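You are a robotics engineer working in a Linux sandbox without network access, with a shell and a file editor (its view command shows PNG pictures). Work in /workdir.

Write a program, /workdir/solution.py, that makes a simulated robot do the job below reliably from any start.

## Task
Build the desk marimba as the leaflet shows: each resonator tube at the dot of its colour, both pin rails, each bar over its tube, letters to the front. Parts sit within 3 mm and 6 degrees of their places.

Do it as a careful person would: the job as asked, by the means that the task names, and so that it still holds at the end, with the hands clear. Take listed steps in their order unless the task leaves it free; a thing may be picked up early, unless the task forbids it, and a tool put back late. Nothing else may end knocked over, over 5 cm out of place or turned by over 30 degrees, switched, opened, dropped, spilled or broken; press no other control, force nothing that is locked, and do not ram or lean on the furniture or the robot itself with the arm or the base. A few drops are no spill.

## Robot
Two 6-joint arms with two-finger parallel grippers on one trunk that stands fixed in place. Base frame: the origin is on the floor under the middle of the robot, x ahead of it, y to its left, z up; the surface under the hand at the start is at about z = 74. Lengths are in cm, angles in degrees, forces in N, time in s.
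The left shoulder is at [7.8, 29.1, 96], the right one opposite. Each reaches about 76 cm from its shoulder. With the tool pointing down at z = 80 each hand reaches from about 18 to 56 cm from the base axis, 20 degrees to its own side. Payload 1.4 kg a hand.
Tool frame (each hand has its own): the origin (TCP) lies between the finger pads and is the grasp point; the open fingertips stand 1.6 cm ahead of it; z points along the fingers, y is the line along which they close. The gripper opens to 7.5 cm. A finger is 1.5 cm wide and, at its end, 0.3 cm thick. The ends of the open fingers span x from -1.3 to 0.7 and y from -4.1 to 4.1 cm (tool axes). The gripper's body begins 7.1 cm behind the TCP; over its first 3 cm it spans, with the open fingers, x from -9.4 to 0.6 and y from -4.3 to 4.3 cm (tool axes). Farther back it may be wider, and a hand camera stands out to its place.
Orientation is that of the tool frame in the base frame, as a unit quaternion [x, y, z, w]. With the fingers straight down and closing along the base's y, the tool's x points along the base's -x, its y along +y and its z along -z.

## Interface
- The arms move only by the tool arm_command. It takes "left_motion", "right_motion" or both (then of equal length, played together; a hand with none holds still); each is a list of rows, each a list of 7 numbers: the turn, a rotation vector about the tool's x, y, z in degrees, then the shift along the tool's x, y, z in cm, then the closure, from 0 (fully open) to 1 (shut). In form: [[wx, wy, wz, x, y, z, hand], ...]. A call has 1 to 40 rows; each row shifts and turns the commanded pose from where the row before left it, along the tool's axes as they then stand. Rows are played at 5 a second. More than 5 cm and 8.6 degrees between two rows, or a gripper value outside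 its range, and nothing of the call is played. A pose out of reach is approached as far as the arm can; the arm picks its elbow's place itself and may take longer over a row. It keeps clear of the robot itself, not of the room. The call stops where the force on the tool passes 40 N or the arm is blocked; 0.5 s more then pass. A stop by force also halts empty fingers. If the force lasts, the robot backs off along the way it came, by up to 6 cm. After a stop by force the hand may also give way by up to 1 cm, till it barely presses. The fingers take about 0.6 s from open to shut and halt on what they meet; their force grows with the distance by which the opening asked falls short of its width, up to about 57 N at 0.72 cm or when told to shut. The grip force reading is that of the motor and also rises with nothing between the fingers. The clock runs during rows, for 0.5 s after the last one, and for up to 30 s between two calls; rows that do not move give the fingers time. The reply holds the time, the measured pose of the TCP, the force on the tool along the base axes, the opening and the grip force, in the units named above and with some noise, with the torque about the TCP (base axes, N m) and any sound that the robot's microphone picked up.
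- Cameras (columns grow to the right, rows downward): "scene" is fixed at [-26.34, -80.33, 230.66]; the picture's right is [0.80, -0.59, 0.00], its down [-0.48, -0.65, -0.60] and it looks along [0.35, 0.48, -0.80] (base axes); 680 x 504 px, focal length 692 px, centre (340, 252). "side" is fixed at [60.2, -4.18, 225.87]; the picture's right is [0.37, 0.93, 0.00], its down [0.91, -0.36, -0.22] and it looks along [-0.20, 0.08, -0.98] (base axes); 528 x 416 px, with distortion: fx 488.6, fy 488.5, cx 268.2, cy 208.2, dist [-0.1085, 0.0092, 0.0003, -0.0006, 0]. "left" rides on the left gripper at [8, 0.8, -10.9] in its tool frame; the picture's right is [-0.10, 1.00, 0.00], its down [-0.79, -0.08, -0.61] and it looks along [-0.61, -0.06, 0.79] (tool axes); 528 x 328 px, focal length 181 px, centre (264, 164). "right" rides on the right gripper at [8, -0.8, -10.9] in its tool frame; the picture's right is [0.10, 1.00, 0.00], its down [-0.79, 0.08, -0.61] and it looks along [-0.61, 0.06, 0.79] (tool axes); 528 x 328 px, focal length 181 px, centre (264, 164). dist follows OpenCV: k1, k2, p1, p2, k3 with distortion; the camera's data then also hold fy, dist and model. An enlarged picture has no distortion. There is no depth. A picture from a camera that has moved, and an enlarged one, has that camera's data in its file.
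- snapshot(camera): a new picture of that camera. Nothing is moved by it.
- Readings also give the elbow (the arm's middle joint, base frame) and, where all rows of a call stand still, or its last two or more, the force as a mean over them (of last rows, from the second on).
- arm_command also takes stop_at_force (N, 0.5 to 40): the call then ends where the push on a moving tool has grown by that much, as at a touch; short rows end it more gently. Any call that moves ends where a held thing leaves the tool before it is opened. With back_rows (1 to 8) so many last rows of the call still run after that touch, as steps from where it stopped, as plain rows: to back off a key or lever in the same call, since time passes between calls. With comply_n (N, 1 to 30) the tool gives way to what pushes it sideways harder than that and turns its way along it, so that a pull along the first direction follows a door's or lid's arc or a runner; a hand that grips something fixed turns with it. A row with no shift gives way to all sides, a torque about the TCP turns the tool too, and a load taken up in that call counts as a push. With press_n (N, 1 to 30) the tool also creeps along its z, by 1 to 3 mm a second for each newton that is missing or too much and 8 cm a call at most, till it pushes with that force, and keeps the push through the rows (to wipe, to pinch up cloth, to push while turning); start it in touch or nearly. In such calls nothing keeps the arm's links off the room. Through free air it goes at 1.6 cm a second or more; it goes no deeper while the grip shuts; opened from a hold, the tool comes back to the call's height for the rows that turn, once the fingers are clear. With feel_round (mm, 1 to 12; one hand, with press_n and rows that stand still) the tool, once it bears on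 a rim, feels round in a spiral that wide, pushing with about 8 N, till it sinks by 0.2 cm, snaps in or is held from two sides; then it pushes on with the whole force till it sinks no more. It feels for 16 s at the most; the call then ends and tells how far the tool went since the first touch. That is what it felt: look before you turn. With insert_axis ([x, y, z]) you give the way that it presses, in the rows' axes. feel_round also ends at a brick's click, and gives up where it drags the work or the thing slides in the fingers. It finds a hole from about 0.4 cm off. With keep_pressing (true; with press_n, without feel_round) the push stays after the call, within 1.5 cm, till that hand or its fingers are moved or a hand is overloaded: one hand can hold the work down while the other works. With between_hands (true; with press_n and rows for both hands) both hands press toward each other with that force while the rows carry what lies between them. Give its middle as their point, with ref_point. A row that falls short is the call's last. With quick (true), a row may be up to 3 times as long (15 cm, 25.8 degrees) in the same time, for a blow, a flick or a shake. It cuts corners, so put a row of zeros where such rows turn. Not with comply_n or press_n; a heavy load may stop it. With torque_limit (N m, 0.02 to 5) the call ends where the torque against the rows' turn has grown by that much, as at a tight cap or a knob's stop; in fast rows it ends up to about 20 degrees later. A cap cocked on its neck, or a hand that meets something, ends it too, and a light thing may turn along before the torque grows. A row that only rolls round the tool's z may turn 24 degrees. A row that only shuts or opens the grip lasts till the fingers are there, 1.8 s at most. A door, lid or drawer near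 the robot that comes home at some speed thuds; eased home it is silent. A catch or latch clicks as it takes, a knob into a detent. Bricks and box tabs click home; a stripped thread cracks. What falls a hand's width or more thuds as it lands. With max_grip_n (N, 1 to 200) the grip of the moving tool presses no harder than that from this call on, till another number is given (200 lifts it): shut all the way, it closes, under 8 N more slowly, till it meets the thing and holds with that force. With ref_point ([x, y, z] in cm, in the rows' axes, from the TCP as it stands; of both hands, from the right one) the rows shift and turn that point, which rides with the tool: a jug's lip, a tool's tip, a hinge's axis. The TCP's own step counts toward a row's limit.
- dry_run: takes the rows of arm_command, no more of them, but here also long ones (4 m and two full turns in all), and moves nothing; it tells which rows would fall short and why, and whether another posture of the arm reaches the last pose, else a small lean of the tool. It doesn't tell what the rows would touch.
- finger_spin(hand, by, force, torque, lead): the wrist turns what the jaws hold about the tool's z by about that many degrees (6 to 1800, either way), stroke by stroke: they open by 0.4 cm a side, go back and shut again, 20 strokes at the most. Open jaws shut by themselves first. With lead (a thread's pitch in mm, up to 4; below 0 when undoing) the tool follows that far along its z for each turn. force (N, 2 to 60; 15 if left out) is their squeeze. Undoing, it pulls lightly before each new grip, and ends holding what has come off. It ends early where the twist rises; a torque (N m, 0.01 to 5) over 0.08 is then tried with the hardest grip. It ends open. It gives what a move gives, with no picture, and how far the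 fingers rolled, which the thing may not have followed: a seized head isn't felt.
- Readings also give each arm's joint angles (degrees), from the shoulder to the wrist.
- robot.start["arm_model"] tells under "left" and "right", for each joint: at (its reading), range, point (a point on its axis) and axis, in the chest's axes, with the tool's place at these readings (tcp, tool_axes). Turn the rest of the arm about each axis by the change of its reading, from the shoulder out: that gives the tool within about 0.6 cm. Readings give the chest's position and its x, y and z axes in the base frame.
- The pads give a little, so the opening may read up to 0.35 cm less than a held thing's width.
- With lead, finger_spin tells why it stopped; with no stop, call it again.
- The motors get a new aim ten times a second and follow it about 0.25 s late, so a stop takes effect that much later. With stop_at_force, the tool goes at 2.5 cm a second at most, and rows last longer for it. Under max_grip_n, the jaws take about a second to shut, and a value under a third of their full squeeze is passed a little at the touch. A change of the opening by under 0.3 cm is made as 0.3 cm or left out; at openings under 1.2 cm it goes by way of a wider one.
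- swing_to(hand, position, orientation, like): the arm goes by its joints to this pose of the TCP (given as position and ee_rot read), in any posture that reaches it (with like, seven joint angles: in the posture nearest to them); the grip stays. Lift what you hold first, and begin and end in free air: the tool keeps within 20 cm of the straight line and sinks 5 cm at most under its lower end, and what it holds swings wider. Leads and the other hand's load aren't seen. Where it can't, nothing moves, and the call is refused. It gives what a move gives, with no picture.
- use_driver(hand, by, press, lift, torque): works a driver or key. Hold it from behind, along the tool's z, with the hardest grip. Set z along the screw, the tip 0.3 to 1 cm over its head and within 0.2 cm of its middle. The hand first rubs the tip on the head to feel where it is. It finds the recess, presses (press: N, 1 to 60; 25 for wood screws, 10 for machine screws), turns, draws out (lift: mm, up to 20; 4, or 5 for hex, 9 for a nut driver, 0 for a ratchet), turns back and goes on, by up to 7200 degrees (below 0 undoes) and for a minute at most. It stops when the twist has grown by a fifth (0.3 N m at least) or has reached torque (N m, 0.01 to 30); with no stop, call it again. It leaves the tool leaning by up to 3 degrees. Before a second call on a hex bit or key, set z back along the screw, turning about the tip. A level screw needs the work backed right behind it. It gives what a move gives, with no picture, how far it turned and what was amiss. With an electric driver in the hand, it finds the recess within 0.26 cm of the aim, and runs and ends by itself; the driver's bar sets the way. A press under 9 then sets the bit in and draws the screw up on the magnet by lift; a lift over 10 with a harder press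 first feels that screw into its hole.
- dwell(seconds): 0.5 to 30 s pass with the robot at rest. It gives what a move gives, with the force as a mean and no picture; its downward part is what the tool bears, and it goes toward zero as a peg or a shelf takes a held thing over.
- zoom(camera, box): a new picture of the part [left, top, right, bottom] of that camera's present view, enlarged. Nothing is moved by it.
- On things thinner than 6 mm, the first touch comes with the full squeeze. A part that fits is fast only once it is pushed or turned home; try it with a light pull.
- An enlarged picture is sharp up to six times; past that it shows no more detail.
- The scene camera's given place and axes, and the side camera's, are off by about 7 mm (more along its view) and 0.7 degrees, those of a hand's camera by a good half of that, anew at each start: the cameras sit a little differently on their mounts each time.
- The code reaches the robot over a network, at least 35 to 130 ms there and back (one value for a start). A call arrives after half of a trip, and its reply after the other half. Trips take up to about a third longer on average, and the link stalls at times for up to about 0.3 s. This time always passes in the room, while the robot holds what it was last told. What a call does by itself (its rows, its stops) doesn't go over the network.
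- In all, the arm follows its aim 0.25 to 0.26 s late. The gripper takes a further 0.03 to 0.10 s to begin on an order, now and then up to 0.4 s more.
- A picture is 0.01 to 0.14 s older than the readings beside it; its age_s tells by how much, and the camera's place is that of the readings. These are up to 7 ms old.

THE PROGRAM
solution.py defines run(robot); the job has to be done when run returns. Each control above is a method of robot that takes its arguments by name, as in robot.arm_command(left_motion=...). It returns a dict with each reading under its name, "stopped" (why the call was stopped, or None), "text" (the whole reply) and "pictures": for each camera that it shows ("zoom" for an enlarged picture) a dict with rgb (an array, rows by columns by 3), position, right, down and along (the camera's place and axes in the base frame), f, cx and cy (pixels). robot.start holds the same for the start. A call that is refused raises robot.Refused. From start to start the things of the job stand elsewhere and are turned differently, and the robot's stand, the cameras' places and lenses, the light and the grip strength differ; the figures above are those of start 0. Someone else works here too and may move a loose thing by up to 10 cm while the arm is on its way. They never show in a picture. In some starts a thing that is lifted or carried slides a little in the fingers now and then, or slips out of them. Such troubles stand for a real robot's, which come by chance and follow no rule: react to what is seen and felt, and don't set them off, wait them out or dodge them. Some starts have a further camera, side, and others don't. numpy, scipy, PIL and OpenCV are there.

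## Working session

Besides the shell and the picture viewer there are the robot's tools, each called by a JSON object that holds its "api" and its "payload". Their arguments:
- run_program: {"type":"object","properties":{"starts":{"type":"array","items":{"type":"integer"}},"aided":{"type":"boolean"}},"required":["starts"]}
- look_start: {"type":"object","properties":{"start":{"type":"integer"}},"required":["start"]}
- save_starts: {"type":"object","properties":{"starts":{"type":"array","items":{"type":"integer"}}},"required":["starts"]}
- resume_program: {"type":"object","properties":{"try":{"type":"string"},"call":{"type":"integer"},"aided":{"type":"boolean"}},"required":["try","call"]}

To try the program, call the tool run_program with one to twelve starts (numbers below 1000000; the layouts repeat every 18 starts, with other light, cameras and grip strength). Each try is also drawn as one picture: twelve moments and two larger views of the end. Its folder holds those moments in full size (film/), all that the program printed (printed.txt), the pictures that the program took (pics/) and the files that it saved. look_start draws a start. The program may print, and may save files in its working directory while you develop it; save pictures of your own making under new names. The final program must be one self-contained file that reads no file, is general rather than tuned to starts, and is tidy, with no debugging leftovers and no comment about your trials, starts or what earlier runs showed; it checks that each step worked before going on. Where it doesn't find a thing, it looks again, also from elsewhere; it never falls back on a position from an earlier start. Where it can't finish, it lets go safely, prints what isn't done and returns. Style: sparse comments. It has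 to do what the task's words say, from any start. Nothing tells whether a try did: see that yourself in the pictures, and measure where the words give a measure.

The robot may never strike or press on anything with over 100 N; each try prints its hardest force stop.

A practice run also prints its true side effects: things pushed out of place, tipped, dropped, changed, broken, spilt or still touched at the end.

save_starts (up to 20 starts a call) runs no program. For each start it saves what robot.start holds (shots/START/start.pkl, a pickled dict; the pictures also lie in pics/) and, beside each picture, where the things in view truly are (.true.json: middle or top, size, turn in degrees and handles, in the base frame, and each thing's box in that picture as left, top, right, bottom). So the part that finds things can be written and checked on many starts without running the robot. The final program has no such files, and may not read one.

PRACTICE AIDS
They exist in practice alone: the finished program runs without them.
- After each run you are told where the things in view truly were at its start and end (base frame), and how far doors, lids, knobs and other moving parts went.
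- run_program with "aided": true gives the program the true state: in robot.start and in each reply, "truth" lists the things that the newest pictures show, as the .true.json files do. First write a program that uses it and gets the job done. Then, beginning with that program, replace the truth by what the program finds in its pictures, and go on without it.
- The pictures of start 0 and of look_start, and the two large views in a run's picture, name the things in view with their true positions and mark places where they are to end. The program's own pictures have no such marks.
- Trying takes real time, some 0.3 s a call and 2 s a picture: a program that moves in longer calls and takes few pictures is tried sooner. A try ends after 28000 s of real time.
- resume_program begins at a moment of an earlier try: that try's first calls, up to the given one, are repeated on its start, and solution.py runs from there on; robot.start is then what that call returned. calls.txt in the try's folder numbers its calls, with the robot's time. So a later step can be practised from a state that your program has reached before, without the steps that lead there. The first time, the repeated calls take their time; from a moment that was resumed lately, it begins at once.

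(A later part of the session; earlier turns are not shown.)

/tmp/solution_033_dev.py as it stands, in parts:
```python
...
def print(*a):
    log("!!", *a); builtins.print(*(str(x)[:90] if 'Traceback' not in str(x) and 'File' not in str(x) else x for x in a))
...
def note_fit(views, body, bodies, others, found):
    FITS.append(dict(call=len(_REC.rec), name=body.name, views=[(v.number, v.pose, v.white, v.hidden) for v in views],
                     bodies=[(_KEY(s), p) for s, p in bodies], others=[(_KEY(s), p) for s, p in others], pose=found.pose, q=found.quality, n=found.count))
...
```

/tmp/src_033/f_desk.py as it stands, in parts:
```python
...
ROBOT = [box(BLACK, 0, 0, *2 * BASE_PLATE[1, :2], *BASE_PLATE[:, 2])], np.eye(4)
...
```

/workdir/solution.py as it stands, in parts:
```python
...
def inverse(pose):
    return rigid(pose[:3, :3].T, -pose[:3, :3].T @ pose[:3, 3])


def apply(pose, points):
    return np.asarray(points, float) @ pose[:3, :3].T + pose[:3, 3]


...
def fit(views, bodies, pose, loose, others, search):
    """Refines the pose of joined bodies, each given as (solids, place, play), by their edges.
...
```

```bash
cd /workdir && sed -n 1280,1690p solution.py
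```

```text
        if total.min() > here.min() + self.to_end.min() + EXTRA_STOP:
            total = np.minimum(total, here + self.stops[2][:, None])
        arm, spin, grasp = np.unravel_index(total.argmin(), total.shape)
        return total.min(), self.arms[arm], poses[spin], grasps[grasp]

    def grasp_of(self, arm):
        """The grasp as it is seen, less what may be an error of sight, and how awkward it is."""
        grasp = inverse(arm.grip)
        apart = self.lie.grasps - grasp
        like = np.argmin(norm(apart @ np.r_[CAMERA_BLOCK, 1]) + norm(apart[:, :3, 3]))
        return shifted(grasp, apart[like, :3, 3].clip(-0.5, 0.5)), self.lie.awkward[like]

    def best_stop(self, arm):
        """The best stop for the part as the arm now holds it, if any, and the cost by way of it."""
        stops = self.stops[0][:, None] @ self.lie.spins
        cost = self.strain(arm, stops @ self.grasp_of(arm)[0], 3) + self.stops[1].clip(0, 99)[:, None]
        if not np.isfinite(cost).any():
            return None, np.inf
        return stops[np.unravel_index(cost.argmin(), cost.shape)], cost.min()

    def goal(self, arm):
        """Where the arm best takes the part as it now holds it."""
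        grasp, awkward = self.grasp_of(arm)
        direct = self.end_strains(arm, grasp[None], 1)[..., 0] + awkward - 2
        if direct.min() > self.to_end.min() + EXTRA_STOP:
            stop, cost = self.best_stop(arm)
            if cost < direct.min():
                return Goal(stop, False, 0)
        if not np.isfinite(direct.min()):
            raise Setback(f"the {self.part.name} cannot be taken anywhere as it is held")
        tip, end = np.unravel_index(direct.argmin(), direct.shape)
        return Goal(self.ends[0][end], True, self.lie.tips[tip] if self.lie.then else 0)


def plan(desk, arms, part, used):
    """The part's best route, and the arm, pose and grasp that it begins with."""
    main = Route(desk, arms, part, part.lie)
    routes = [main, *(Route(desk, arms, part, lie, main) for lie in part.lie.makeshifts)]
    starts = {route: route.first_grasp(used) for route in routes}
    route = min(routes, key=lambda route: starts[route][0])
    cost, arm, pose, grasp = starts[route]
    if not np.isfinite(cost):
        raise Setback(f"no way to take the {part.name} to its place")
    part.width = route.lie.width
    return route, arm, pose, grasp


# ---------------------------------------------------------------- the job

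# Places to look from, for the left hand: x, y, z, yaw and tilt.
LOOKOUTS = [(26, 38, 98, 0, 0), (26, 12, 98, 0, 0), (41, 37, 97, 0, 8), (30, 22, 94, -80, 10),
            (24, 36, 95, 0, -12), (40, 14, 97, -20, 12), (36, 30, 96, 50, 10), (48, 30, 94, -15, 15)]
SWIVEL_GRIP = 6


def close_ups(part):
    return HALVES if isinstance(part, Rail) else [MIDDLE]


class Job:
    def __init__(self, robot):
        self.desk = Desk()
        self.arms = [Arm(robot, hand) for hand in HANDS]
        self.mishaps = (Setback, robot.Refused, np.linalg.LinAlgError)
        self.lookouts = [(arm, rigid(pointing(SIDE[arm.hand] * yaw, tilt), (x, SIDE[arm.hand] * y, z)))
                         for x, y, z, yaw, tilt in LOOKOUTS for arm in self.arms]
        self.tried, self.sought, self.source = set(), Counter(), None

    def park(self, arm):
        if norm(arm.pose[:3, 3] - arm.home[:3, 3]) > 3:
            try:
                arm.travel(arm.home, self.desk.ceiling)
            except Setback:
                if arm.pose[2, 3] < self.desk.ceiling:
                    raise
                arm.swing_home()

    def go_over(self, arm, target):
        for other in self.arms:
            if other is not arm:
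                self.park(other)
        arm.travel(target, self.desk.ceiling)

    def search(self, wanted, fallen=False, least=0):
        """Looks from one place after another until all the wanted bodies are seen; returns the others.

        Places near where a body was come first, unless it has been sought from there before.
        """
        first = wanted[0]
        order = [i for i, (arm, _) in enumerate(self.lookouts) if not arm.held]
        if first.pose is not None:
            aims = [apply(place, (-6, 0, 20)) - first.centre for _, place in self.lookouts]
            order.sort(key=lambda i: norm(aims[i][:2]) + 8 * self.sought[first, i] ** 2)
        for count, i in enumerate(order):
            if not wanted and count >= least:
                break
            arm, place = self.lookouts[i]
            self.sought[first, i] += 1
            try:
                self.go_over(arm, place)
            except Setback as setback:
                print(f"While looking round: {setback}")
                self.park(arm)
            if arm.opening < FULL_GAP:
                arm.open_to(FULL_GAP)
            seen = self.desk.observe(arm, arm.look(WHOLE, *HALVES), wanted, fallen)
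            wanted = [body for body in wanted if body not in seen]
        return wanted

    def survey(self):
        desk = self.desk
        for arm in self.arms:
            arm.calibrate()
        if desk.frame in self.search([desk.frame, *desk.parts], least=6):
            raise Setback("the frame was not found")
        corners = np.vstack([apply(body.pose, body.shell) for body in desk.known()])
        desk.area = cv2.convexHull(corners[:, :2].astype(np.float32))[:, 0]
        sideways = corners[:, 1]
        middles = desk.frame.pose[1, 3], sideways.mean(), (sideways.min() + sideways.max()) / 2
        desk.wall = np.median(middles) + DESK_WIDTH / 2

    def sees(self, arm, body, crop=WHOLE):
        """Looks for the body from where the hand is, and once more in more detail if need be."""
        looks = [crop], [WHOLE, MIDDLE, FINGERTIPS]
        return any(body in self.desk.observe(arm, arm.look(*crops), [body]) for crops in looks)

    def opening_for(self, part, tool):
        """The widest opening that leaves the fingers as much room outside as inside."""
        for extra in (2.4, 1.8, 1.3, 0.9, 0.6):
            if self.desk.room(apply(tool, gripper(part.width + extra)), part).min() > 0.4 * extra:
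                return min(part.width + extra, FULL_GAP)
        return part.width + 0.35

    def vantage(self, arm, part, tool, height):
        """A pose over the tool pose or, if the robot's base plate hides the part from there, farther out."""
        over = arm.over(tool, height)
        poses = np.array([shifted(over, (out, 0, 0)) for out in np.arange(0, 14, 0.1)])
        first = np.argmax(np.minimum(sight_room(poses, tool[:3, 3] - 3 * UP), 0.8))
        pose = poses[first]
        while first and self.desk.room(apply(pose, arm.outside), part).min() < min(0.03 * first, 0.7):
            pose = raised(pose, 0.3)
        return arm.within_reach(pose, 0) if first else over

    def pick(self, arm, route, grasp):
        """Takes the part; returns False if it lies so differently that the grasp must be chosen anew."""
        part, planned = route.part, route.part.pose @ grasp
        self.go_over(arm, self.vantage(arm, part, planned, 8))
        for crop, height in ((WHOLE, 4.0), (WHOLE, 1.7), *3 * [(MIDDLE, 1.7)]):
            if not self.sees(arm, part, crop):
                raise Setback(f"the {part.name} is not where it was")
            poses = part.pose @ part.lie.spins
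            part.pose = poses[np.argmax((poses @ grasp)[:, :3, 1] @ planned[:3, 1])]
            target = part.pose @ grasp
            change = inverse(planned) @ target
            off = (self.vantage(arm, part, target, 1.7) - arm.pose)[:3, 3]
            if (norm(change[:3, 3]) > 3.5 or norm(turn_of(change)) > 12
                    or not np.isfinite(route.strain(arm, target, 1.5))):
                return False
            above = (arm.pose - target)[2, 3]
            heights = np.linspace(above, height, 2 + int(above / 4))
            if norm(off * (1, 1, 0.4)) < 0.35:
                break
            arm.opening = max(self.opening_for(part, target), part.width + 0.8)
            way = [self.vantage(arm, part, target, h) for h in heights]
            arm.follow(way, 2)
            if (arm.pose - way[-1])[2, 3] > 1.5:
                raise Setback(f"something is in the way to the {part.name}")
        if norm((target - arm.pose)[:2, 3]) > 0.4:
            arm.follow([arm.over(target, h) for h in heights], 1.2)
        if norm((arm.over(target, 1.7) - arm.pose)[:3, 3]) > 1.2:
            raise Setback(f"the hand did not get over the {part.name}")
        free = arm.force
        arm.follow([arm.over(target, 1.4), target], 1)
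        if abs(arm.pose[2, 3] - target[2, 3]) > 0.1 and norm(arm.force - free) < 7:
            arm.follow([target], 1)
        if norm((target - arm.pose)[:3, 3]) > 0.7:
            raise Setback(f"the fingers did not get round the {part.name}")
        arm.shut()
        if not -0.9 < arm.gap - part.width < 0.6:
            raise Setback(f"the fingers missed the {part.name}")
        arm.held, arm.grip, self.source = part, inverse(arm.pose) @ part.pose, part.pose
        arm.grip[1, 3] = inverse(grasp)[1, 3]
        self.lift(arm)
        return True

    def lift(self, arm):
        """Draws the held part out from under the robot's plate if need be, lifts it and sees how it is held."""
        part, start = arm.held, arm.pose
        top = arm.over(start, 3)
        arm.follow([raised(top, -2.8), top] if top[0, 3] > start[0, 3] + 0.2 else [top], 1.5)
        if sight_room(arm.pose, arm.pose[:3, 3] - 3 * UP) < 0.8:
            arm.travel(arm.pose, self.desk.ceiling)
        for search in (0.6, 1.2):
            if self.check_grip(arm, arm.look(*close_ups(part)), (6, 3, 2, 0.15, 0.4, 0.4), search):
                return
        raise Setback(f"the {part.name} is not held as it should be")

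    def check_grip(self, arm, views, loose, search):
        part = arm.held
        found = self.desk.refit(views, part, arm.pose @ arm.grip, loose, search)
        seen = found.quality > 0.5 or isinstance(part, Tube) and found.score > 0
        if seen:
            part.pose, arm.grip = found.pose, inverse(arm.pose) @ found.pose
        return seen

    def release(self, arm):
        part = arm.held
        arm.open_to(self.opening_for(part, arm.pose))
        arm.follow([raised(arm.pose, 2), arm.over(arm.pose, 5)], 1.5)

    def put_down(self, arm, rest, tip=0):
        """Sets the held part on the table, tipped at first by so much; returns whether it is seen there."""
        def way():
            return rest @ (lowering(part, tip, inverse(arm.grip)) if tip else [inverse(arm.grip)])

        part = arm.held
        self.go_over(arm, way()[0])
        for height in (2.0, 0.0):
            views = arm.look(WHOLE)
            self.desk.observe(arm, views)
            if rest is not self.source and self.desk.room(apply(rest, part.shell), part).min() <= 0:
                raise Setback(f"there is no room to put the {part.name} down")
            guard = {} if self.check_grip(arm, views, (6, 2, 2, 0.1, 0.5, 0.5), 0.8) else {"stop_at_force": 15}
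            first, *onward = way()
            down = [arm.over(first, h) for h in np.linspace((arm.pose - first)[2, 3], height, 3)]
            if onward and not height:
                arm.shut(SWIVEL_GRIP)
                down += onward
            arm.follow(down, 0.8 + height, **guard)
        self.release(arm)
        part.pose = rest
        return part in self.desk.observe(arm, arm.look(WHOLE), [part])

    def offsets(self, arm, seat, swivelled):
        """Looks; returns how far each foot of the held part is from its seat, in the frame's axes."""
        desk, part = self.desk, arm.held
        views = arm.look(*close_ups(part))
        loose = (12, 0.5, 0.5, 0.04, 1, 0.4) if swivelled else (2, 0.5, 0.5, 0.04, 0.2, 0.2)
        if not (self.check_grip(arm, views, loose, 0.4) or self.check_grip(arm, views, (12, 2, 2, 0.1, 1, 1), 1.4)):
            raise Setback(f"the {part.name} has shifted in the fingers")
        found = desk.refit(views, desk.frame, desk.frame.pose, (1, 1, 1, 0.3, 0.3, 0.3), 0.5)
        if found.quality < GOOD:
            found = desk.track(views, desk.frame) or desk.detect(views, desk.frame) or found
        if found.quality < 0.55:
            raise Setback("the frame is out of sight")
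        desk.move(desk.frame, found.pose)
        off = apply(inverse(found.pose) @ part.pose, part.feet) - apply(seat, part.feet)
        return off

    def insert(self, arm, goal):
        """Lowers the held part into its seat by sight; where it meets something, it lifts and aims anew."""
        desk, part = self.desk, arm.held
        seat = inverse(desk.frame.pose) @ goal
        self.go_over(arm, raised(goal, part.entry + 3) @ inverse(arm.grip))
        if not self.sees(arm, desk.frame):
            raise Setback("the frame is not where it was")

        nudges = [np.zeros(2), np.zeros(2), *ring(0, 0, 0, 1.3 * part.play, 4)[[0, 2, 1, 3], :2]]
        aim, height, waits, blocked, free = part.entry + 1.3, np.inf, 0, False, arm.force[2]
        for _ in range(50):
            target = desk.frame.pose @ shifted(seat, (*nudges[0], aim)) @ inverse(arm.grip)
            if arm.margin(target) < -2:
                raise Setback(f"the place of the {part.name} is out of reach")
            if aim > part.entry:
                arm.settle(target, apply(arm.grip, part.feet), 0.8 * part.play if aim < part.entry + 0.5 else 0.5)
            else:
                arm.follow([target], 0.7)
            grip, off = arm.grip, self.offsets(arm, seat, blocked)
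            last, height, push = height, off[:, 2].max(), arm.force[2] - free
            lagging = height > aim + 0.45 and (push > 4 or height > last - 0.3)
            blocked = aim < part.entry and (push > 9 or lagging or norm(turn_of(inverse(grip) @ arm.grip)) > 3.5)
            if height < (min(1.6, part.entry - 0.8) if blocked else 0.35):
                return self.release(arm)
            if blocked:
                arm.follow([arm.within_reach(raised(arm.pose, 1.0 + height - aim), -2)], 1.2)
                aim, waits = height + 0.35 if height < part.entry - 1 else part.entry + 0.3, 0
                if len(nudges) == 1:
                    break
                nudges.pop(0)
            elif aim > part.entry and waits < 4 and (height > part.entry + 0.7
                                                     or norm(off[:, :2] - nudges[0]).max() > part.play):
                aim, waits = part.entry + 0.3, waits + 1
            else:
                aim = max(0.1, height - (1.0 if height > part.entry - 0.6 else 1.6))
        raise Setback(f"the {part.name} does not go in")

    def inspect(self, arm, parts, *crops):
        """Sees which of the parts sit in their places."""
        views = arm.look(*crops)
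        found = self.desk.track(views, self.desk.frame) or self.desk.detect(views, self.desk.frame)
        if found:
            self.desk.move(self.desk.frame, found.pose)
            for part in parts:
                sits = self.desk.sits(views, part)
                part.seated = part.seated if sits is None else sits
            self.desk.move(self.desk.frame, grounded(found.pose, found.spread))

    def review(self, parts):
        """Inspects the parts from in front of the whole frame, and those that seem amiss from close by."""
        def look_at(spot, some, back, height, *crops):
            arm = self.arms[int(spot[1] < 0)]
            yaw = wrap(2 * heading(self.desk.frame.pose[:3, 1])) / 2
            self.go_over(arm, rigid(pointing(yaw, 16), apply(planar(*spot, TABLE, yaw), (-back, 0, height))))
            arm.open_to(FULL_GAP)
            self.inspect(arm, some, WHOLE, *crops)

        look_at(self.desk.frame.pose[:2, 3], parts, 7, 25, *HALVES)
        for part in parts:
            if not part.seated:
                look_at((self.desk.frame.pose @ part.seat)[:2, 3], [part], -2, 17, *close_ups(part))

    def withdraw(self, arm):
        """Ends a failed step with the hand empty and clear."""
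        for attempt in range(4):
            try:
                if arm.held and attempt < 3:
                    arm.travel(arm.pose, self.desk.ceiling)
                    route = Route(self.desk, self.arms, arm.held, arm.held.lie)
                    stop = None if attempt else route.best_stop(arm)[0]
                    self.put_down(arm, self.source if stop is None else stop)
                elif arm.opening == 0:
                    arm.open_to(arm.gap + 0.8)
                return arm.travel(arm.pose, self.desk.ceiling)
            except self.mishaps as mishap:
                print(f"While letting go: {mishap}")

    def fit_part(self, part):
        used, setbacks, lost = [], 0, part.pose is None or part in self.tried
        self.tried.add(part)
        for _ in range(16):
            arm = None
            try:
                if lost and part.pose is not None and self.desk.near_seat(part):
                    self.review([part])
                if part.seated or setbacks > 4 or lost and self.search([part], fallen=True):
                    return
                route, arm, part.pose, grasp = plan(self.desk, self.arms, part, used)
                used.append((arm, part.pose @ grasp))
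                lost = False
                if not self.pick(arm, route, grasp):
                    continue
                goal = route.goal(arm)
                if goal.final and not part.lie.then:
                    self.insert(arm, goal.pose)
                    self.inspect(arm, [part], *close_ups(part))
                    lost = not part.seated
                else:
                    lost = not self.put_down(arm, goal.pose, goal.tip) or goal.final
            except self.mishaps as mishap:
                print(f"{part.name}: {mishap}")
                if arm:
                    self.withdraw(arm)
                elif lost:
                    return
                setbacks, lost = setbacks + 1, True

    def steps(self):
        """The leaflet's steps. Of the rails, which are alike, the farther one goes first and to the farther place."""
        desk = self.desk
        yield desk.tubes
        rails = sorted(desk.rails, key=lambda rail: -(desk.frame.pose @ rail.seat)[0, 3])
        poses = sorted((rail.pose for rail in rails), key=lambda pose: 0 if pose is None else -pose[0, 3])
        rails[0].pose, rails[1].pose = poses
        for rail in rails:
            if rail.pose is not None:
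                rail.find_lie()
        yield rails
        yield desk.bars

    def build(self):
        self.survey()
        for step in self.steps():
            for _ in range(3):
                for part in step:
                    if not part.seated:
                        self.fit_part(part)
                self.review([part for part in step if part.seated])
                if all(part.seated for part in step):
                    break
            else:
                raise Setback("a step of the leaflet could not be finished")

    def finish(self):
        for arm in sorted(self.arms, key=lambda arm: not arm.held):
            try:
                if arm.opening == 0:
                    self.withdraw(arm)
                self.park(arm)
            except Exception as error:
                print(f"The {arm.hand} hand is not parked: {error}")


def run(robot):
    job = Job(robot)
    try:
        job.build()
    except Exception as error:
        print(f"Stopped: {error}")
    job.finish()
    undone = [part.name for part in job.desk.parts if not part.seated]
    print("Not in place: " + ", ".join(undone) if undone else "The marimba is built.")
```

```bash
cd /workdir && cat dev/build.py; grep -n -B1 -A3 "found = fit(views, bodies, pose, loose" src/*.py; grep -n -A3 "off = apply(inverse(found.pose) @ part.pose" src/*.py
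python3 - <<'E'
import ast,collections
src=open('/workdir/solution.py').read()
t=ast.parse(src)
loads=collections.Counter(n.id for n in ast.walk(t) if isinstance(n,ast.Name) and isinstance(n.ctx,ast.Load))
attrs=collections.Counter(n.attr for n in ast.walk(t) if isinstance(n,ast.Attribute) and isinstance(n.ctx,ast.Load))
for n in ast.walk(t):
    if isinstance(n,(ast.FunctionDef,ast.ClassDef)) and not loads[n.name] and not attrs[n.name] and not n.name.startswith('__'): print('unused def',n.name)
    if isinstance(n,ast.Attribute) and isinstance(n.ctx,ast.Store) and not attrs[n.attr]: print('unused attr',n.attr,n.lineno)
for n in t.body:
    if isinstance(n,ast.Assign):
        for m in ast.walk(n):
            if isinstance(m,ast.Name) and isinstance(m.ctx,ast.Store) and not loads[m.id]: print('unused global',m.id)
for f in ast.walk(t):
    if isinstance(f,ast.FunctionDef):
        l={n.id for n in ast.walk(f) if isinstance(n,ast.Name) and isinstance(n.ctx,ast.Load)}
        for n in ast.walk(f):
            if isinstance(n,ast.Name) and isinstance(n.ctx,ast.Store) and n.id not in l and n.id!='_': print('unused local',f.name,n.id,n.lineno)
        for a in f.args.args:
            if a.arg not in l and a.arg!='self': print('unused arg',f.name,a.arg)
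E
```

```text
import glob,sys,re
src=''.join(open(f).read().rstrip('\n')+'\n\n\n' for f in sorted(glob.glob('/workdir/src/*.py'))).rstrip('\n')+'\n'
if 'final' in sys.argv:
    src=''.join(l for l in src.splitlines(True) if not l.rstrip().endswith('#dbg'))
else:
    src+=open('/workdir/dev/debug.py').read()+'KINDS=%r\n'%([a for a in sys.argv[1:] if not a.endswith('.py')] or ['tube','rail','bar'],)
    for a in sys.argv[1:]:
        if a.endswith('.py'): src+=open(a).read()
open('/workdir/solution.py','w').write(src); compile(src,'s','exec'); print(src.count('\n'),'lines')
src/f_desk.py-128-                  if other not in carried and not body.coincides(pose, other)]
src/f_desk.py:129:        found = fit(views, bodies, pose, loose, [*others, ROBOT], search)
src/f_desk.py-130-        note_fit(views, body, [b[:2] for b in bodies], others, found)  #dbg
src/f_desk.py-131-        return found
src/f_desk.py-132-
src/h_job.py:207:        off = apply(inverse(found.pose) @ part.pose, part.feet) - apply(seat, part.feet)
src/h_job.py-208-        log("  offsets %.2f/%d" % (found.quality, found.count), *(off - part.entry * UP), turn_of(inverse(seat) @ inverse(found.pose) @ part.pose), arm.force)  #dbg
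src/h_job.py-209-        return off
src/h_job.py-210-
unused def run
unused local candidates score 591
unused local candidates score 595
```

```bash
cd /workdir && python3 - <<'E'
import re
p='src/f_desk.py'; s=open(p).read()
old="""        found = fit(views, bodies, pose, loose, [*others, ROBOT], search)
        note_fit(views, body, [b[:2] for b in bodies], others, found)  #dbg
        return found
"""
new="""        found = fit(views, bodies, pose, loose, [*others, ROBOT], search)  #dbg
        note_fit(views, body, [b[:2] for b in bodies], others, found)  #dbg
        return found  #dbg
        return fit(views, bodies, pose, loose, [*others, ROBOT], search)
"""
assert old in s; open(p,'w').write(s.replace(old,new))
p='src/h_job.py'; s=open(p).read()
a="        off = apply(inverse(found.pose) @ part.pose, part.feet) - apply(seat, part.feet)\n"
assert a in s
s=s.replace(a,a.rstrip('\n')+"  #dbg\n")
b="        return off\n"
assert s.count(b)==1
s=s.replace(b,"        return off  #dbg\n        return apply(inverse(found.pose) @ part.pose, part.feet) - apply(seat, part.feet)\n")
open(p,'w').write(s)
E
python3 dev/build.py final && cp solution.py /tmp/solution_final_a.py && grep -n "dbg\|note_fit" solution.py; awk 'length>120' solution.py | wc -l; ls shots | tr '\n' ' ' | grep -o "\b3[0-9][0-9]\b" ; ls
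```

```text
1678 lines
0
dev
pics
runs
shots
solution.py
src
start0
```

{"api": "run_program", "payload": {"starts": [300,301,302,303,304,305,306,307,308,309,310,311]}}

```text
start 300: the program ran to its end; ended at 1172 s after 778 calls; force stops 0; side effects: none; picture: runs/037_start300/film.png
truly, at the start (base frame, cm): marimba frame middle [47.9, -0.7, 78.9], turned -87.0 degrees; resonator tube middle [23.9, 36.3, 77.7], turned -86.0 degrees; tone bar middle [45.5, -31.1, 74.7], turned -85.0 degrees; resonator tube middle [23.0, -22.6, 77.2], turned -80.0 degrees; tone bar middle [44.3, 29.7, 74.7], turned -93.0 degrees; resonator tube middle [30.0, 22.8, 76.8], turned -70.0 degrees; tone bar middle [42.7, 35.8, 74.7], turned -91.0 degrees; resonator tube middle [33.4, -44.5, 76.6], turned -70.0 degrees; tone bar middle [47.6, -45.3, 74.7], turned -103.0 degrees; resonator tube middle [32.3, 42.2, 76.3], turned -79.0 degrees; tone bar middle [50.0, -23.3, 74.7], turned -89.0 degrees; resonator tube middle [35.4, -20.7, 76.0], turned -106.0 degrees; tone bar middle [45.9, 43.7, 74.7], turned -86.0 degrees; resonator tube middle [26.7, 29.5, 75.7], turned -114.0 degrees; tone bar middle [48.6, 23.8, 74.7], turned -93.0 degrees; resonator tube middle [30.4, -38.0, 75.6], turned -83.0 degrees
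truly, at the end (base frame, cm): marimba frame middle [47.9, -0.7, 78.9], turned -87.0 degrees; resonator tube middle [47.1, 13.7, 79.1], turned 168.0 degrees; tone bar middle [47.2, 13.8, 84.4], turned -87.0 degrees; resonator tube middle [47.3, 9.6, 79.6], turned -21.0 degrees; tone bar middle [47.5, 9.6, 84.4], turned -87.0 degrees; resonator tube middle [47.6, 5.5, 80.0], turned -82.0 degrees; tone bar middle [47.6, 5.6, 84.4], turned -87.0 degrees; resonator tube middle [47.7, 1.3, 80.1], turned 16.0 degrees; tone bar middle [47.7, 1.5, 84.4], turned -87.0 degrees; resonator tube middle [48.0, -2.7, 80.5], turned -179.0 degrees; tone bar middle [48.1, -2.6, 84.4], turned -87.0 degrees; resonator tube middle [48.3, -6.8, 80.8], turned -59.0 degrees; tone bar middle [48.2, -6.7, 84.4], turned -87.0 degrees; resonator tube middle [48.5, -11.0, 81.0], turned -105.0 degrees; tone bar middle [48.4, -10.8, 84.4], turned -87.0 degrees; resonator tube middle [48.7, -15.1, 81.2], turned 5.0 degrees
purple bar: the purple bar is not where it was
The marimba is built.

start 301: the program ran to its end; ended at 1308 s after 871 calls; force stops 1, the hardest at 40 N; side effects: none; picture: runs/037_start301/film.png
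truly, at the start (base frame, cm): marimba frame middle [39.8, 9.8, 78.9], turned -94.0 degrees; resonator tube middle [21.0, 47.4, 77.7], turned -89.0 degrees; tone bar middle [44.1, -21.1, 74.7], turned -85.0 degrees; resonator tube middle [27.4, -21.2, 77.2], turned -91.0 degrees; tone bar middle [40.0, 39.0, 74.7], turned -88.0 degrees; resonator tube middle [19.5, 30.5, 76.8], turned -104.0 degrees; tone bar middle [37.5, 46.5, 74.7], turned -94.0 degrees; resonator tube middle [28.0, -38.5, 76.6], turned -112.0 degrees; tone bar middle [47.8, -33.5, 74.7], turned -94.0 degrees; resonator tube middle [18.0, 54.4, 76.3], turned -103.0 degrees; tone bar middle [48.2, -13.8, 74.7], turned -94.0 degrees; resonator tube middle [32.1, -14.5, 76.0], turned -82.0 degrees; tone bar middle [37.4, 55.0, 74.7], turned -73.0 degrees; resonator tube middle [22.5, 37.5, 75.7], turned -76.0 degrees; tone bar middle [39.5, 33.5, 74.7], turned -90.0 degrees; resonator tube middle [20.0, -25.9, 75.6], turned -127.0 degrees
truly, at the end (base frame, cm): marimba frame middle [40.0, 11.5, 78.9], turned -94.0 degrees; resonator tube middle [40.8, 25.7, 79.1], turned 161.0 degrees; tone bar middle [40.9, 25.9, 84.4], turned -93.0 degrees; resonator tube middle [40.6, 21.7, 79.6], turned -111.0 degrees; tone bar middle [40.7, 21.8, 84.4], turned -93.0 degrees; resonator tube middle [40.4, 17.7, 80.0], turned 147.0 degrees; tone bar middle [40.4, 17.8, 84.4], turned -93.0 degrees; resonator tube middle [40.1, 13.5, 80.1], turned 12.0 degrees; tone bar middle [40.2, 13.7, 84.4], turned -93.0 degrees; resonator tube middle [39.8, 9.5, 80.5], turned 172.0 degrees; tone bar middle [39.8, 9.6, 84.4], turned -93.0 degrees; resonator tube middle [39.6, 5.4, 80.8], turned -32.0 degrees; tone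 bar middle [39.6, 5.3, 84.4], turned -94.0 degrees; resonator tube middle [39.5, 1.3, 81.0], turned -142.0 degrees; tone bar middle [39.3, 1.4, 84.4], turned -93.0 degrees; resonator tube middle [39.0, -2.8, 81.2], turned 174.0 degrees
orange bar: the orange bar slipped out
orange bar: the orange bar slipped out
orange bar: the right arm was stopped: stopped in row 1 (right hand): the force on the tool passed its limit at 40 N (the readings are from after the stop); the commanded pose is now the measured one
green bar: the green bar slipped out
teal bar: the teal bar slipped out
The marimba is built.

start 302: the program ran to its end; ended at 1088 s after 700 calls; force stops 0; side effects: none; picture: runs/037_start302/film.png
truly, at the start (base frame, cm): marimba frame middle [49.2, 8.9, 78.9], turned -97.0 degrees; resonator tube middle [41.7, 48.1, 77.7], turned -67.0 degrees; tone bar middle [48.4, -21.7, 74.7], turned -87.0 degrees; resonator tube middle [33.6, -21.1, 77.2], turned -102.0 degrees; tone bar middle [52.9, 39.2, 74.7], turned -90.0 degrees; resonator tube middle [32.3, 33.4, 76.8], turned -102.0 degrees; tone bar middle [58.4, 47.0, 74.7], turned -93.0 degrees; resonator tube middle [33.0, -38.3, 76.6], turned -84.0 degrees; tone bar middle [46.8, -38.0, 74.7], turned -115.0 degrees; resonator tube middle [31.8, 51.4, 76.3], turned -66.0 degrees; tone bar middle [49.7, -15.3, 74.7], turned -92.0 degrees; resonator tube middle [31.5, -13.8, 76.0], turned -100.0 degrees; tone bar middle [53.0, 57.4, 74.7], turned -70.0 degrees; resonator tube middle [35.3, 39.8, 75.7], turned -103.0 degrees; tone bar middle [51.0, 32.3, 74.7], turned -96.0 degrees; resonator tube middle [28.6, -29.9, 75.6], turned -89.0 degrees
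truly, at the end (base frame, cm): marimba frame middle [49.2, 8.9, 78.9], turned -97.0 degrees; resonator tube middle [50.9, 23.2, 79.1], turned -170.0 degrees; tone bar middle [50.8, 23.3, 84.4], turned -97.0 degrees; resonator tube middle [50.3, 19.1, 79.6], turned -107.0 degrees; tone bar middle [50.4, 19.2, 84.4], turned -97.0 degrees; resonator tube middle [50.0, 15.1, 80.0], turned -179.0 degrees; tone bar middle [49.9, 15.1, 84.4], turned -97.0 degrees; resonator tube middle [49.6, 11.0, 80.1], turned 7.0 degrees; tone bar middle [49.5, 11.1, 84.4], turned -97.0 degrees; resonator tube middle [49.0, 7.0, 80.5], turned -173.0 degrees; tone bar middle [48.9, 7.0, 84.4], turned -97.0 degrees; resonator tube middle [48.4, 2.9, 80.8], turned -111.0 degrees; tone bar middle [48.5, 2.9, 84.4], turned -97.0 degrees; resonator tube middle [48.1, -1.2, 81.0], turned 159.0 degrees; tone bar middle [48.1, -1.2, 84.4], turned -97.0 degrees; resonator tube middle [47.6, -5.4, 81.2], turned -70.0 degrees
pink tube: the pink tube is not where it was
pink bar: the pink bar slipped out
The marimba is built.

start 303: the program ran to its end; ended at 1293 s after 812 calls; force stops 0; side effects: none; picture: runs/037_start303/film.png
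truly, at the start (base frame, cm): marimba frame middle [50.5, 10.4, 78.9], turned 102.0 degrees; resonator tube middle [36.7, 53.2, 77.7], turned -97.0 degrees; tone bar middle [50.3, -20.7, 74.7], turned -86.0 degrees; resonator tube middle [29.4, -22.0, 77.2], turned -86.0 degrees; tone bar middle [45.2, 40.3, 74.7], turned -94.0 degrees; resonator tube middle [30.8, 33.6, 76.8], turned -105.0 degrees; tone bar middle [44.6, 46.1, 74.7], turned -89.0 degrees; resonator tube middle [29.3, -38.9, 76.6], turned -87.0 degrees; tone bar middle [42.7, -36.1, 74.7], turned -114.0 degrees; resonator tube middle [28.6, 51.3, 76.3], turned -63.0 degrees; tone bar middle [44.5, -12.9, 74.7], turned -92.0 degrees; resonator tube middle [31.6, -15.3, 76.0], turned -87.0 degrees; tone bar middle [50.1, 56.3, 74.7], turned -75.0 degrees; resonator tube middle [24.2, 35.8, 75.7], turned -112.0 degrees; tone bar middle [44.5, 33.5, 74.7], turned -90.0 degrees; resonator tube middle [23.9, -22.5, 75.6], turned -90.0 degrees
truly, at the end (base frame, cm): marimba frame middle [50.5, 10.4, 78.9], turned 102.0 degrees; resonator tube middle [53.7, -3.5, 79.1], turned -169.0 degrees; tone bar middle [53.7, -3.7, 84.4], turned 102.0 degrees; resonator tube middle [52.8, 0.4, 79.6], turned -85.0 degrees; tone bar middle [52.8, 0.3, 84.4], turned 102.0 degrees; resonator tube middle [51.9, 4.4, 80.0], turned 159.0 degrees; tone bar middle [51.8, 4.3, 84.4], turned 102.0 degrees; resonator tube middle [51.0, 8.5, 80.1], turned -43.0 degrees; tone bar middle [51.0, 8.3, 84.4], turned 102.0 degrees; resonator tube middle [50.1, 12.5, 80.5], turned -169.0 degrees; tone bar middle [50.1, 12.3, 84.4], turned 102.0 degrees; resonator tube middle [49.2, 16.5, 80.8], turned -81.0 degrees; tone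 bar middle [49.2, 16.3, 84.4], turned 102.0 degrees; resonator tube middle [48.4, 20.5, 81.0], turned 138.0 degrees; tone bar middle [48.3, 20.3, 84.4], turned 102.0 degrees; resonator tube middle [47.5, 24.6, 81.2], turned -145.0 degrees
The marimba is built.

start 304: the program ran to its end; ended at 998 s after 696 calls; force stops 0; side effects: none; picture: runs/037_start304/film.png
truly, at the start (base frame, cm): marimba frame middle [43.2, 16.1, 78.9], turned -84.0 degrees; resonator tube middle [27.1, 52.5, 77.7], turned -94.0 degrees; tone bar middle [46.0, -16.5, 74.7], turned -88.0 degrees; resonator tube middle [29.6, -7.8, 77.2], turned -74.0 degrees; tone bar middle [38.7, 44.2, 74.7], turned -88.0 degrees; resonator tube middle [20.1, 36.8, 76.8], turned -115.0 degrees; tone bar middle [44.7, 50.2, 74.7], turned -85.0 degrees; resonator tube middle [23.6, -29.8, 76.6], turned -71.0 degrees; tone bar middle [42.2, -31.6, 74.7], turned -97.0 degrees; resonator tube middle [22.5, 59.3, 76.3], turned -124.0 degrees; tone bar middle [44.8, -8.7, 74.7], turned -92.0 degrees; resonator tube middle [22.8, -9.8, 76.0], turned -66.0 degrees; tone bar middle [36.3, 62.6, 74.7], turned -107.0 degrees; resonator tube middle [23.1, 45.0, 75.7], turned -102.0 degrees; tone bar middle [39.5, 38.5, 74.7], turned -90.0 degrees; resonator tube middle [28.4, -20.9, 75.6], turned -100.0 degrees
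truly, at the end (base frame, cm): marimba frame middle [43.2, 16.1, 78.9], turned -84.0 degrees; resonator tube middle [41.6, 30.4, 79.1], turned 170.0 degrees; tone bar middle [41.8, 30.5, 84.4], turned -84.0 degrees; resonator tube middle [42.0, 26.3, 79.6], turned -64.0 degrees; tone bar middle [42.2, 26.4, 84.4], turned -84.0 degrees; resonator tube middle [42.6, 22.3, 80.0], turned -169.0 degrees; tone bar middle [42.5, 22.3, 84.4], turned -84.0 degrees; resonator tube middle [42.9, 18.2, 80.1], turned 5.0 degrees; tone bar middle [43.1, 18.3, 84.4], turned -84.0 degrees; resonator tube middle [43.3, 14.1, 80.5], turned 118.0 degrees; tone bar middle [43.4, 14.2, 84.4], turned -84.0 degrees; resonator tube middle [43.9, 10.0, 80.8], turned -85.0 degrees; tone bar middle [43.9, 10.1, 84.4], turned -84.0 degrees; resonator tube middle [44.3, 5.8, 81.0], turned 127.0 degrees; tone bar middle [44.3, 6.0, 84.4], turned -84.0 degrees; resonator tube middle [44.8, 1.7, 81.2], turned -81.0 degrees
The marimba is built.

start 305: the program ran to its end; ended at 1021 s after 690 calls; force stops 0; side effects: none; picture: runs/037_start305/film.png
truly, at the start (base frame, cm): marimba frame middle [48.8, -5.3, 78.9], turned -92.0 degrees; resonator tube middle [30.4, 31.7, 77.7], turned -93.0 degrees; tone bar middle [48.6, -35.4, 74.7], turned -96.0 degrees; resonator tube middle [33.3, -36.3, 77.2], turned -53.0 degrees; tone bar middle [53.4, 24.2, 74.7], turned -88.0 degrees; resonator tube middle [35.5, 18.4, 76.8], turned -67.0 degrees; tone bar middle [50.2, 31.2, 74.7], turned -92.0 degrees; resonator tube middle [39.7, -54.3, 76.6], turned -77.0 degrees; tone bar middle [57.4, -51.5, 74.7], turned -106.0 degrees; resonator tube middle [35.7,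 39.6, 76.3], turned -69.0 degrees; tone bar middle [50.0, -27.7, 74.7], turned -91.0 degrees; resonator tube middle [36.9, -27.3, 76.0], turned -88.0 degrees; tone bar middle [56.1, 41.0, 74.7], turned -64.0 degrees; resonator tube middle [27.5, 23.2, 75.7], turned -91.0 degrees; tone bar middle [49.6, 17.3, 74.7], turned -93.0 degrees; resonator tube middle [34.8, -42.4, 75.6], turned -91.0 degrees
truly, at the end (base frame, cm): marimba frame middle [48.8, -5.3, 78.9], turned -92.0 degrees; resonator tube middle [49.3, 9.1, 79.1], turned -153.0 degrees; tone bar middle [49.1, 9.2, 84.4], turned -92.0 degrees; resonator tube middle [49.2, 5.0, 79.6], turned 23.0 degrees; tone bar middle [49.1, 5.1, 84.4], turned -92.0 degrees; resonator tube middle [49.0, 0.9, 80.0], turned -111.0 degrees; tone bar middle [49.1, 1.0, 84.4], turned -92.0 degrees; resonator tube middle [48.9, -3.4, 80.1], turned 11.0 degrees; tone bar middle [48.8, -3.1, 84.4], turned -92.0 degrees; resonator tube middle [48.8, -7.4, 80.5], turned -156.0 degrees; tone bar middle [48.7, -7.2, 84.4], turned -92.0 degrees; resonator tube middle [48.6, -11.5, 80.8], turned -32.0 degrees; tone bar middle [48.6, -11.3, 84.4], turned -92.0 degrees; resonator tube middle [48.4, -15.6, 81.0], turned -92.0 degrees; tone bar middle [48.4, -15.4, 84.4], turned -92.0 degrees; resonator tube middle [48.4, -19.7, 81.2], turned 0.0 degrees
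The marimba is built.

start 306: the program ran to its end; ended at 1304 s after 824 calls; force stops 0; side effects: none; picture: runs/037_start306/film.png
truly, at the start (base frame, cm): marimba frame middle [44.8, 10.1, 78.9], turned 86.0 degrees; tone bar middle [39.0, -20.8, 74.7], turned -90.0 degrees; resonator tube middle [32.1, -14.3, 77.2], turned -78.0 degrees; tone bar middle [38.1, 40.0, 74.7], turned -89.0 degrees; resonator tube middle [23.5, 33.5, 76.8], turned -90.0 degrees; tone bar middle [42.7, 45.8, 74.7], turned -88.0 degrees; resonator tube middle [30.9, -30.7, 76.6], turned -103.0 degrees; tone bar middle [39.7, -38.0, 74.7], turned -97.0 degrees; resonator tube middle [21.6, 53.2, 76.3], turned -123.0 degrees; tone bar middle [45.3, -14.0, 74.7], turned -84.0 degrees; resonator tube middle [20.8, -16.0, 76.0], turned -78.0 degrees; tone bar middle [43.2, 55.6, 74.7], turned -77.0 degrees; resonator tube middle [25.9, 45.8, 75.7], turned -69.0 degrees; tone bar middle [35.2, 34.6, 74.7], turned -90.0 degrees; resonator tube middle [19.5, -24.7, 75.6], turned -95.0 degrees; tone bar middle [44.6, -30.3, 74.7], turned -93.0 degrees
truly, at the end (base frame, cm): marimba frame middle [44.7, 10.2, 78.9], turned 86.0 degrees; resonator tube middle [43.5, -4.2, 79.1], turned 106.0 degrees; tone bar middle [43.6, -4.3, 84.4], turned 86.0 degrees; resonator tube middle [43.9, -0.1, 79.6], turned -46.0 degrees; tone bar middle [43.9, -0.2, 84.4], turned 86.0 degrees; resonator tube middle [44.3, 4.1, 80.0], turned 144.0 degrees; tone bar middle [44.1, 3.9, 84.4], turned 86.0 degrees; resonator tube middle [44.5, 8.1, 80.1], turned -124.0 degrees; tone bar middle [44.6, 8.0, 84.4], turned 86.0 degrees; resonator tube middle [44.8, 12.3,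 80.5], turned 107.0 degrees; tone bar middle [44.7, 12.1, 84.4], turned 86.0 degrees; resonator tube middle [45.1, 16.4, 80.8], turned 175.0 degrees; tone bar middle [45.1, 16.2, 84.4], turned 86.0 degrees; resonator tube middle [45.5, 20.5, 81.0], turned 143.0 degrees; tone bar middle [45.3, 20.3, 84.4], turned 86.0 degrees; tone bar middle [45.6, 24.5, 84.4], turned 86.0 degrees
The marimba is built.

start 307: the program ran to its end; ended at 1028 s after 740 calls; force stops 0; side effects: none; picture: runs/037_start307/film.png
truly, at the start (base frame, cm): marimba frame middle [47.0, 4.7, 78.9], turned -93.0 degrees; resonator tube middle [34.9, 47.9, 77.7], turned -92.0 degrees; tone bar middle [45.9, -26.4, 74.7], turned -86.0 degrees; resonator tube middle [22.9, -17.6, 77.2], turned -100.0 degrees; tone bar middle [46.2, 33.7, 74.7], turned -89.0 degrees; resonator tube middle [25.4, 28.5, 76.8], turned -107.0 degrees; tone bar middle [47.2, 41.1, 74.7], turned -90.0 degrees; resonator tube middle [23.8, -41.7, 76.6], turned -65.0 degrees; tone bar middle [44.8, -41.0, 74.7], turned -79.0 degrees; resonator tube middle [30.8, 40.6, 76.3], turned -75.0 degrees; tone bar middle [44.2, -18.5, 74.7], turned -95.0 degrees; resonator tube middle [31.2, -21.3, 76.0], turned -74.0 degrees; tone bar middle [48.3, 48.2, 74.7], turned -87.0 degrees; resonator tube middle [32.7, 28.0, 75.7], turned -100.0 degrees; tone bar middle [44.5, 28.5, 74.7], turned -90.0 degrees; resonator tube middle [26.8, -34.7, 75.6], turned -102.0 degrees
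truly, at the end (base frame, cm): marimba frame middle [47.0, 4.7, 78.9], turned -93.0 degrees; resonator tube middle [47.6, 19.0, 79.1], turned 167.0 degrees; tone bar middle [47.6, 19.2, 84.4], turned -93.0 degrees; resonator tube middle [47.4, 15.0, 79.6], turned -119.0 degrees; tone bar middle [47.4, 15.1, 84.4], turned -93.0 degrees; resonator tube middle [47.3, 10.8, 80.0], turned -123.0 degrees; tone bar middle [47.3, 11.0, 84.4], turned -93.0 degrees; resonator tube middle [47.0, 6.7, 80.1], turned 93.0 degrees; tone bar middle [47.0, 6.9, 84.4], turned -93.0 degrees; resonator tube middle [46.8, 2.8, 80.5], turned -161.0 degrees; tone bar middle [47.0, 2.8, 84.4], turned -93.0 degrees; resonator tube middle [46.6, -1.5, 80.8], turned -60.0 degrees; tone bar middle [46.7, -1.3, 84.4], turned -93.0 degrees; resonator tube middle [46.4, -5.4, 81.0], turned -166.0 degrees; tone bar middle [46.5, -5.4, 84.4], turned -93.0 degrees; resonator tube middle [46.4, -9.6, 81.2], turned 149.0 degrees
pink tube: the pink tube slipped out
orange bar: the orange bar slipped out
purple bar: the purple bar slipped out
The marimba is built.

start 308: the program ran to its end; ended at 1197 s after 797 calls; force stops 0; side effects: none; picture: runs/037_start308/film.png
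truly, at the start (base frame, cm): marimba frame middle [47.3, -4.7, 78.9], turned -90.0 degrees; resonator tube middle [30.7, 31.5, 77.7], turned -95.0 degrees; tone bar middle [56.5, -36.2, 74.7], turned -93.0 degrees; resonator tube middle [28.0, -30.2, 77.2], turned -76.0 degrees; tone bar middle [51.7, 25.0, 74.7], turned -94.0 degrees; resonator tube middle [38.5, 18.0, 76.8], turned -84.0 degrees; tone bar middle [49.3, 31.7, 74.7], turned -90.0 degrees; resonator tube middle [39.3, -55.1, 76.6], turned -58.0 degrees; tone bar middle [59.6, -50.7, 74.7], turned -89.0 degrees; resonator tube middle [30.5, 37.3, 76.3], turned -60.0 degrees; tone bar middle [51.5, -28.1, 74.7], turned -98.0 degrees; resonator tube middle [34.6, -32.8, 76.0], turned -109.0 degrees; tone bar middle [47.1, 39.6, 74.7], turned -109.0 degrees; resonator tube middle [29.6, 21.7, 75.7], turned -94.0 degrees; tone bar middle [54.1, 19.1, 74.7], turned -90.0 degrees; resonator tube middle [34.2, -41.2, 75.6], turned -96.0 degrees
truly, at the end (base frame, cm): marimba frame middle [47.3, -4.7, 78.9], turned -90.0 degrees; resonator tube middle [47.1, 9.7, 79.1], turned -165.0 degrees; tone bar middle [47.0, 9.8, 84.4], turned -89.0 degrees; resonator tube middle [47.3, 5.4, 79.6], turned 42.0 degrees; tone bar middle [47.2, 5.7, 84.4], turned -90.0 degrees; resonator tube middle [47.2, 1.5, 80.0], turned -113.0 degrees; tone bar middle [47.2, 1.6, 84.4], turned -89.0 degrees; resonator tube middle [47.2, -2.8, 80.1], turned 42.0 degrees; tone bar middle [47.2, -2.5, 84.4], turned -90.0 degrees; resonator tube middle [47.3, -6.8, 80.5], turned -180.0 degrees; tone bar middle [47.3, -6.6, 84.4], turned -89.0 degrees; resonator tube middle [47.3, -11.0, 80.8], turned -28.0 degrees; tone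 bar middle [47.3, -10.7, 84.4], turned -90.0 degrees; resonator tube middle [47.3, -15.1, 81.0], turned -69.0 degrees; tone bar middle [47.4, -14.8, 84.4], turned -90.0 degrees; resonator tube middle [47.3, -19.1, 81.2], turned 3.0 degrees
purple tube: the place of the purple tube is out of reach
rear rail: the rear rail is not held as it should be
front rail: the front rail slipped out
blue bar: the blue bar slipped out
The marimba is built.

start 309: the program ran to its end; ended at 1053 s after 714 calls; force stops 0; side effects: none; picture: runs/037_start309/film.png
truly, at the start (base frame, cm): marimba frame middle [50.0, 16.1, 78.9], turned -88.0 degrees; resonator tube middle [22.8, 53.1, 77.7], turned -99.0 degrees; tone bar middle [43.5, -16.2, 74.7], turned -90.0 degrees; resonator tube middle [27.3, -15.2, 77.2], turned -88.0 degrees; tone bar middle [46.7, 45.2, 74.7], turned -92.0 degrees; resonator tube middle [29.1, 37.0, 76.8], turned -99.0 degrees; tone bar middle [44.4, 51.6, 74.7], turned -87.0 degrees; resonator tube middle [24.0, -32.0, 76.6], turned -92.0 degrees; tone bar middle [43.2, -29.0, 74.7], turned -100.0 degrees; resonator tube middle [38.4, 58.1, 76.3], turned -64.0 degrees; tone bar middle [50.0, -10.1, 74.7], turned -96.0 degrees; resonator tube middle [27.0, -8.4, 76.0], turned -98.0 degrees; tone bar middle [51.3, 58.6, 74.7], turned -98.0 degrees; resonator tube middle [25.1, 45.4, 75.7], turned -80.0 degrees; tone bar middle [44.5, 38.5, 74.7], turned -90.0 degrees; resonator tube middle [27.1, -23.7, 75.6], turned -77.0 degrees
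truly, at the end (base frame, cm): marimba frame middle [50.0, 16.2, 78.9], turned -88.0 degrees; resonator tube middle [49.4, 30.6, 79.1], turned 150.0 degrees; tone bar middle [49.4, 30.6, 84.4], turned -88.0 degrees; resonator tube middle [49.7, 26.5, 79.6], turned -88.0 degrees; tone bar middle [49.7, 26.5, 84.4], turned -88.0 degrees; resonator tube middle [49.7, 22.2, 80.0], turned -165.0 degrees; tone bar middle [49.9, 22.4, 84.4], turned -88.0 degrees; resonator tube middle [49.9, 18.3, 80.1], turned -86.0 degrees; tone bar middle [49.9, 18.3, 84.4], turned -88.0 degrees; resonator tube middle [50.0, 14.2, 80.5], turned -159.0 degrees; tone bar middle [50.1, 14.2, 84.4], turned -88.0 degrees; resonator tube middle [50.3, 10.1, 80.8], turned 157.0 degrees; tone bar middle [50.2, 10.0, 84.4], turned -89.0 degrees; resonator tube middle [50.4, 6.0, 81.0], turned 141.0 degrees; tone bar middle [50.4, 6.1, 84.4], turned -88.0 degrees; resonator tube middle [50.7, 1.8, 81.2], turned -100.0 degrees
The marimba is built.

start 310: the program ran to its end; ended at 1504 s after 890 calls; force stops 0; side effects: none; picture: runs/037_start310/film.png
truly, at the start (base frame, cm): marimba frame middle [42.2, 9.0, 78.9], turned -82.0 degrees; resonator tube middle [22.9, 45.8, 77.7], turned -59.0 degrees; tone bar middle [43.2, -22.4, 74.7], turned -90.0 degrees; resonator tube middle [29.2, -20.8, 77.2], turned -97.0 degrees; tone bar middle [37.7, 39.2, 74.7], turned -86.0 degrees; resonator tube middle [18.1, 35.3, 76.8], turned -88.0 degrees; tone bar middle [41.2, 46.9, 74.7], turned -92.0 degrees; resonator tube middle [24.4, -35.5, 76.6], turned -111.0 degrees; tone bar middle [41.1, -36.2, 74.7], turned -117.0 degrees; resonator tube middle [22.8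, 54.7, 76.3], turned -76.0 degrees; tone bar middle [45.0, -15.1, 74.7], turned -89.0 degrees; resonator tube middle [23.1, -14.8, 76.0], turned -99.0 degrees; tone bar middle [40.1, 55.9, 74.7], turned -97.0 degrees; resonator tube middle [23.9, 39.4, 75.7], turned -91.0 degrees; tone bar middle [35.3, 32.3, 74.7], turned -90.0 degrees; resonator tube middle [21.8, -28.5, 75.6], turned -102.0 degrees
truly, at the end (base frame, cm): marimba frame middle [42.2, 9.1, 78.9], turned -82.0 degrees; resonator tube middle [40.3, 23.2, 79.1], turned -146.0 degrees; tone bar middle [42.3, -22.1, 75.7], turned 157.0 degrees; resonator tube middle [40.9, 19.2, 79.6], turned -76.0 degrees; tone bar middle [40.7, 19.3, 84.4], turned -83.0 degrees; resonator tube middle [41.5, 15.2, 80.0], turned 164.0 degrees; tone bar middle [41.4, 15.3, 84.4], turned -82.0 degrees; resonator tube middle [42.0, 11.1, 80.1], turned 44.0 degrees; tone bar middle [42.0, 11.2, 84.4], turned -83.0 degrees; resonator tube middle [42.4, 7.1, 80.5], turned -131.0 degrees; tone bar middle [42.4, 7.2, 84.4], turned -82.0 degrees; resonator tube middle [42.9, 3.0, 80.8], turned -66.0 degrees; tone bar middle [43.0, 3.1, 84.4], turned -82.0 degrees; resonator tube middle [43.5, -1.0, 81.0], turned 142.0 degrees; tone bar middle [43.6, -1.1, 84.4], turned -84.0 degrees; resonator tube middle [44.2, -5.1, 81.2], turned -134.0 degrees
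red bar: the red bar slipped out
blue bar: the frame is not where it was
red bar: the red bar is not where it was
red bar: the red bar is not where it was
red bar: no way to take the red bar to its place
Stopped: a step of the leaflet could not be finished
Not in place: red bar

start 311: the program ran to its end; ended at 1159 s after 782 calls; force stops 0; side effects: none; picture: runs/037_start311/film.png
truly, at the start (base frame, cm): marimba frame middle [48.3, 10.9, 78.9], turned -96.0 degrees; resonator tube middle [31.4, 45.6, 77.7], turned -111.0 degrees; tone bar middle [48.6, -22.0, 74.7], turned -88.0 degrees; resonator tube middle [32.6, -20.2, 77.2], turned -103.0 degrees; tone bar middle [47.4, 40.2, 74.7], turned -88.0 degrees; resonator tube middle [29.8, 32.9, 76.8], turned -65.0 degrees; tone bar middle [47.5, 46.8, 74.7], turned -86.0 degrees; resonator tube middle [44.1, -38.4, 76.6], turned -113.0 degrees; tone bar middle [61.0, -37.0, 74.7], turned -92.0 degrees; resonator tube middle [34.0, 54.8, 76.3], turned -109.0 degrees; tone bar middle [47.5, -14.6, 74.7], turned 86.0 degrees; resonator tube middle [33.5, -14.5, 76.0], turned -90.0 degrees; tone bar middle [55.6, 56.8, 74.7], turned -97.0 degrees; resonator tube middle [31.0, 39.3, 75.7], turned -83.0 degrees; tone bar middle [49.9, 34.1, 74.7], turned -94.0 degrees; resonator tube middle [30.5, -29.5, 75.6], turned -95.0 degrees
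truly, at the end (base frame, cm): marimba frame middle [48.3, 10.9, 78.9], turned -96.0 degrees; resonator tube middle [49.9, 25.2, 79.1], turned 151.0 degrees; tone bar middle [49.8, 25.3, 84.4], turned -96.0 degrees; resonator tube middle [49.3, 21.2, 79.6], turned -105.0 degrees; tone bar middle [49.3, 21.2, 84.4], turned -96.0 degrees; resonator tube middle [49.1, 17.1, 80.0], turned -140.0 degrees; tone bar middle [48.9, 17.2, 84.4], turned -96.0 degrees; resonator tube middle [48.5, 12.9, 80.1], turned -43.0 degrees; tone bar middle [48.6, 13.1, 84.4], turned -96.0 degrees; resonator tube middle [48.2, 9.0, 80.5], turned 159.0 degrees; tone bar middle [48.1, 9.0, 84.4], turned -96.0 degrees; resonator tube middle [47.7, 4.8, 80.8], turned -90.0 degrees; tone bar middle [47.7, 4.9, 84.4], turned -96.0 degrees; resonator tube middle [47.2, 0.8, 81.0], turned -172.0 degrees; tone bar middle [47.3, 0.8, 84.4], turned -96.0 degrees; resonator tube middle [46.8, -3.5, 81.2], turned -128.0 degrees
pink tube: the pink tube slipped out
pink tube: the pink tube is not where it was
blue bar: the blue bar slipped out
pink bar: the pink bar slipped out
The marimba is built.
```

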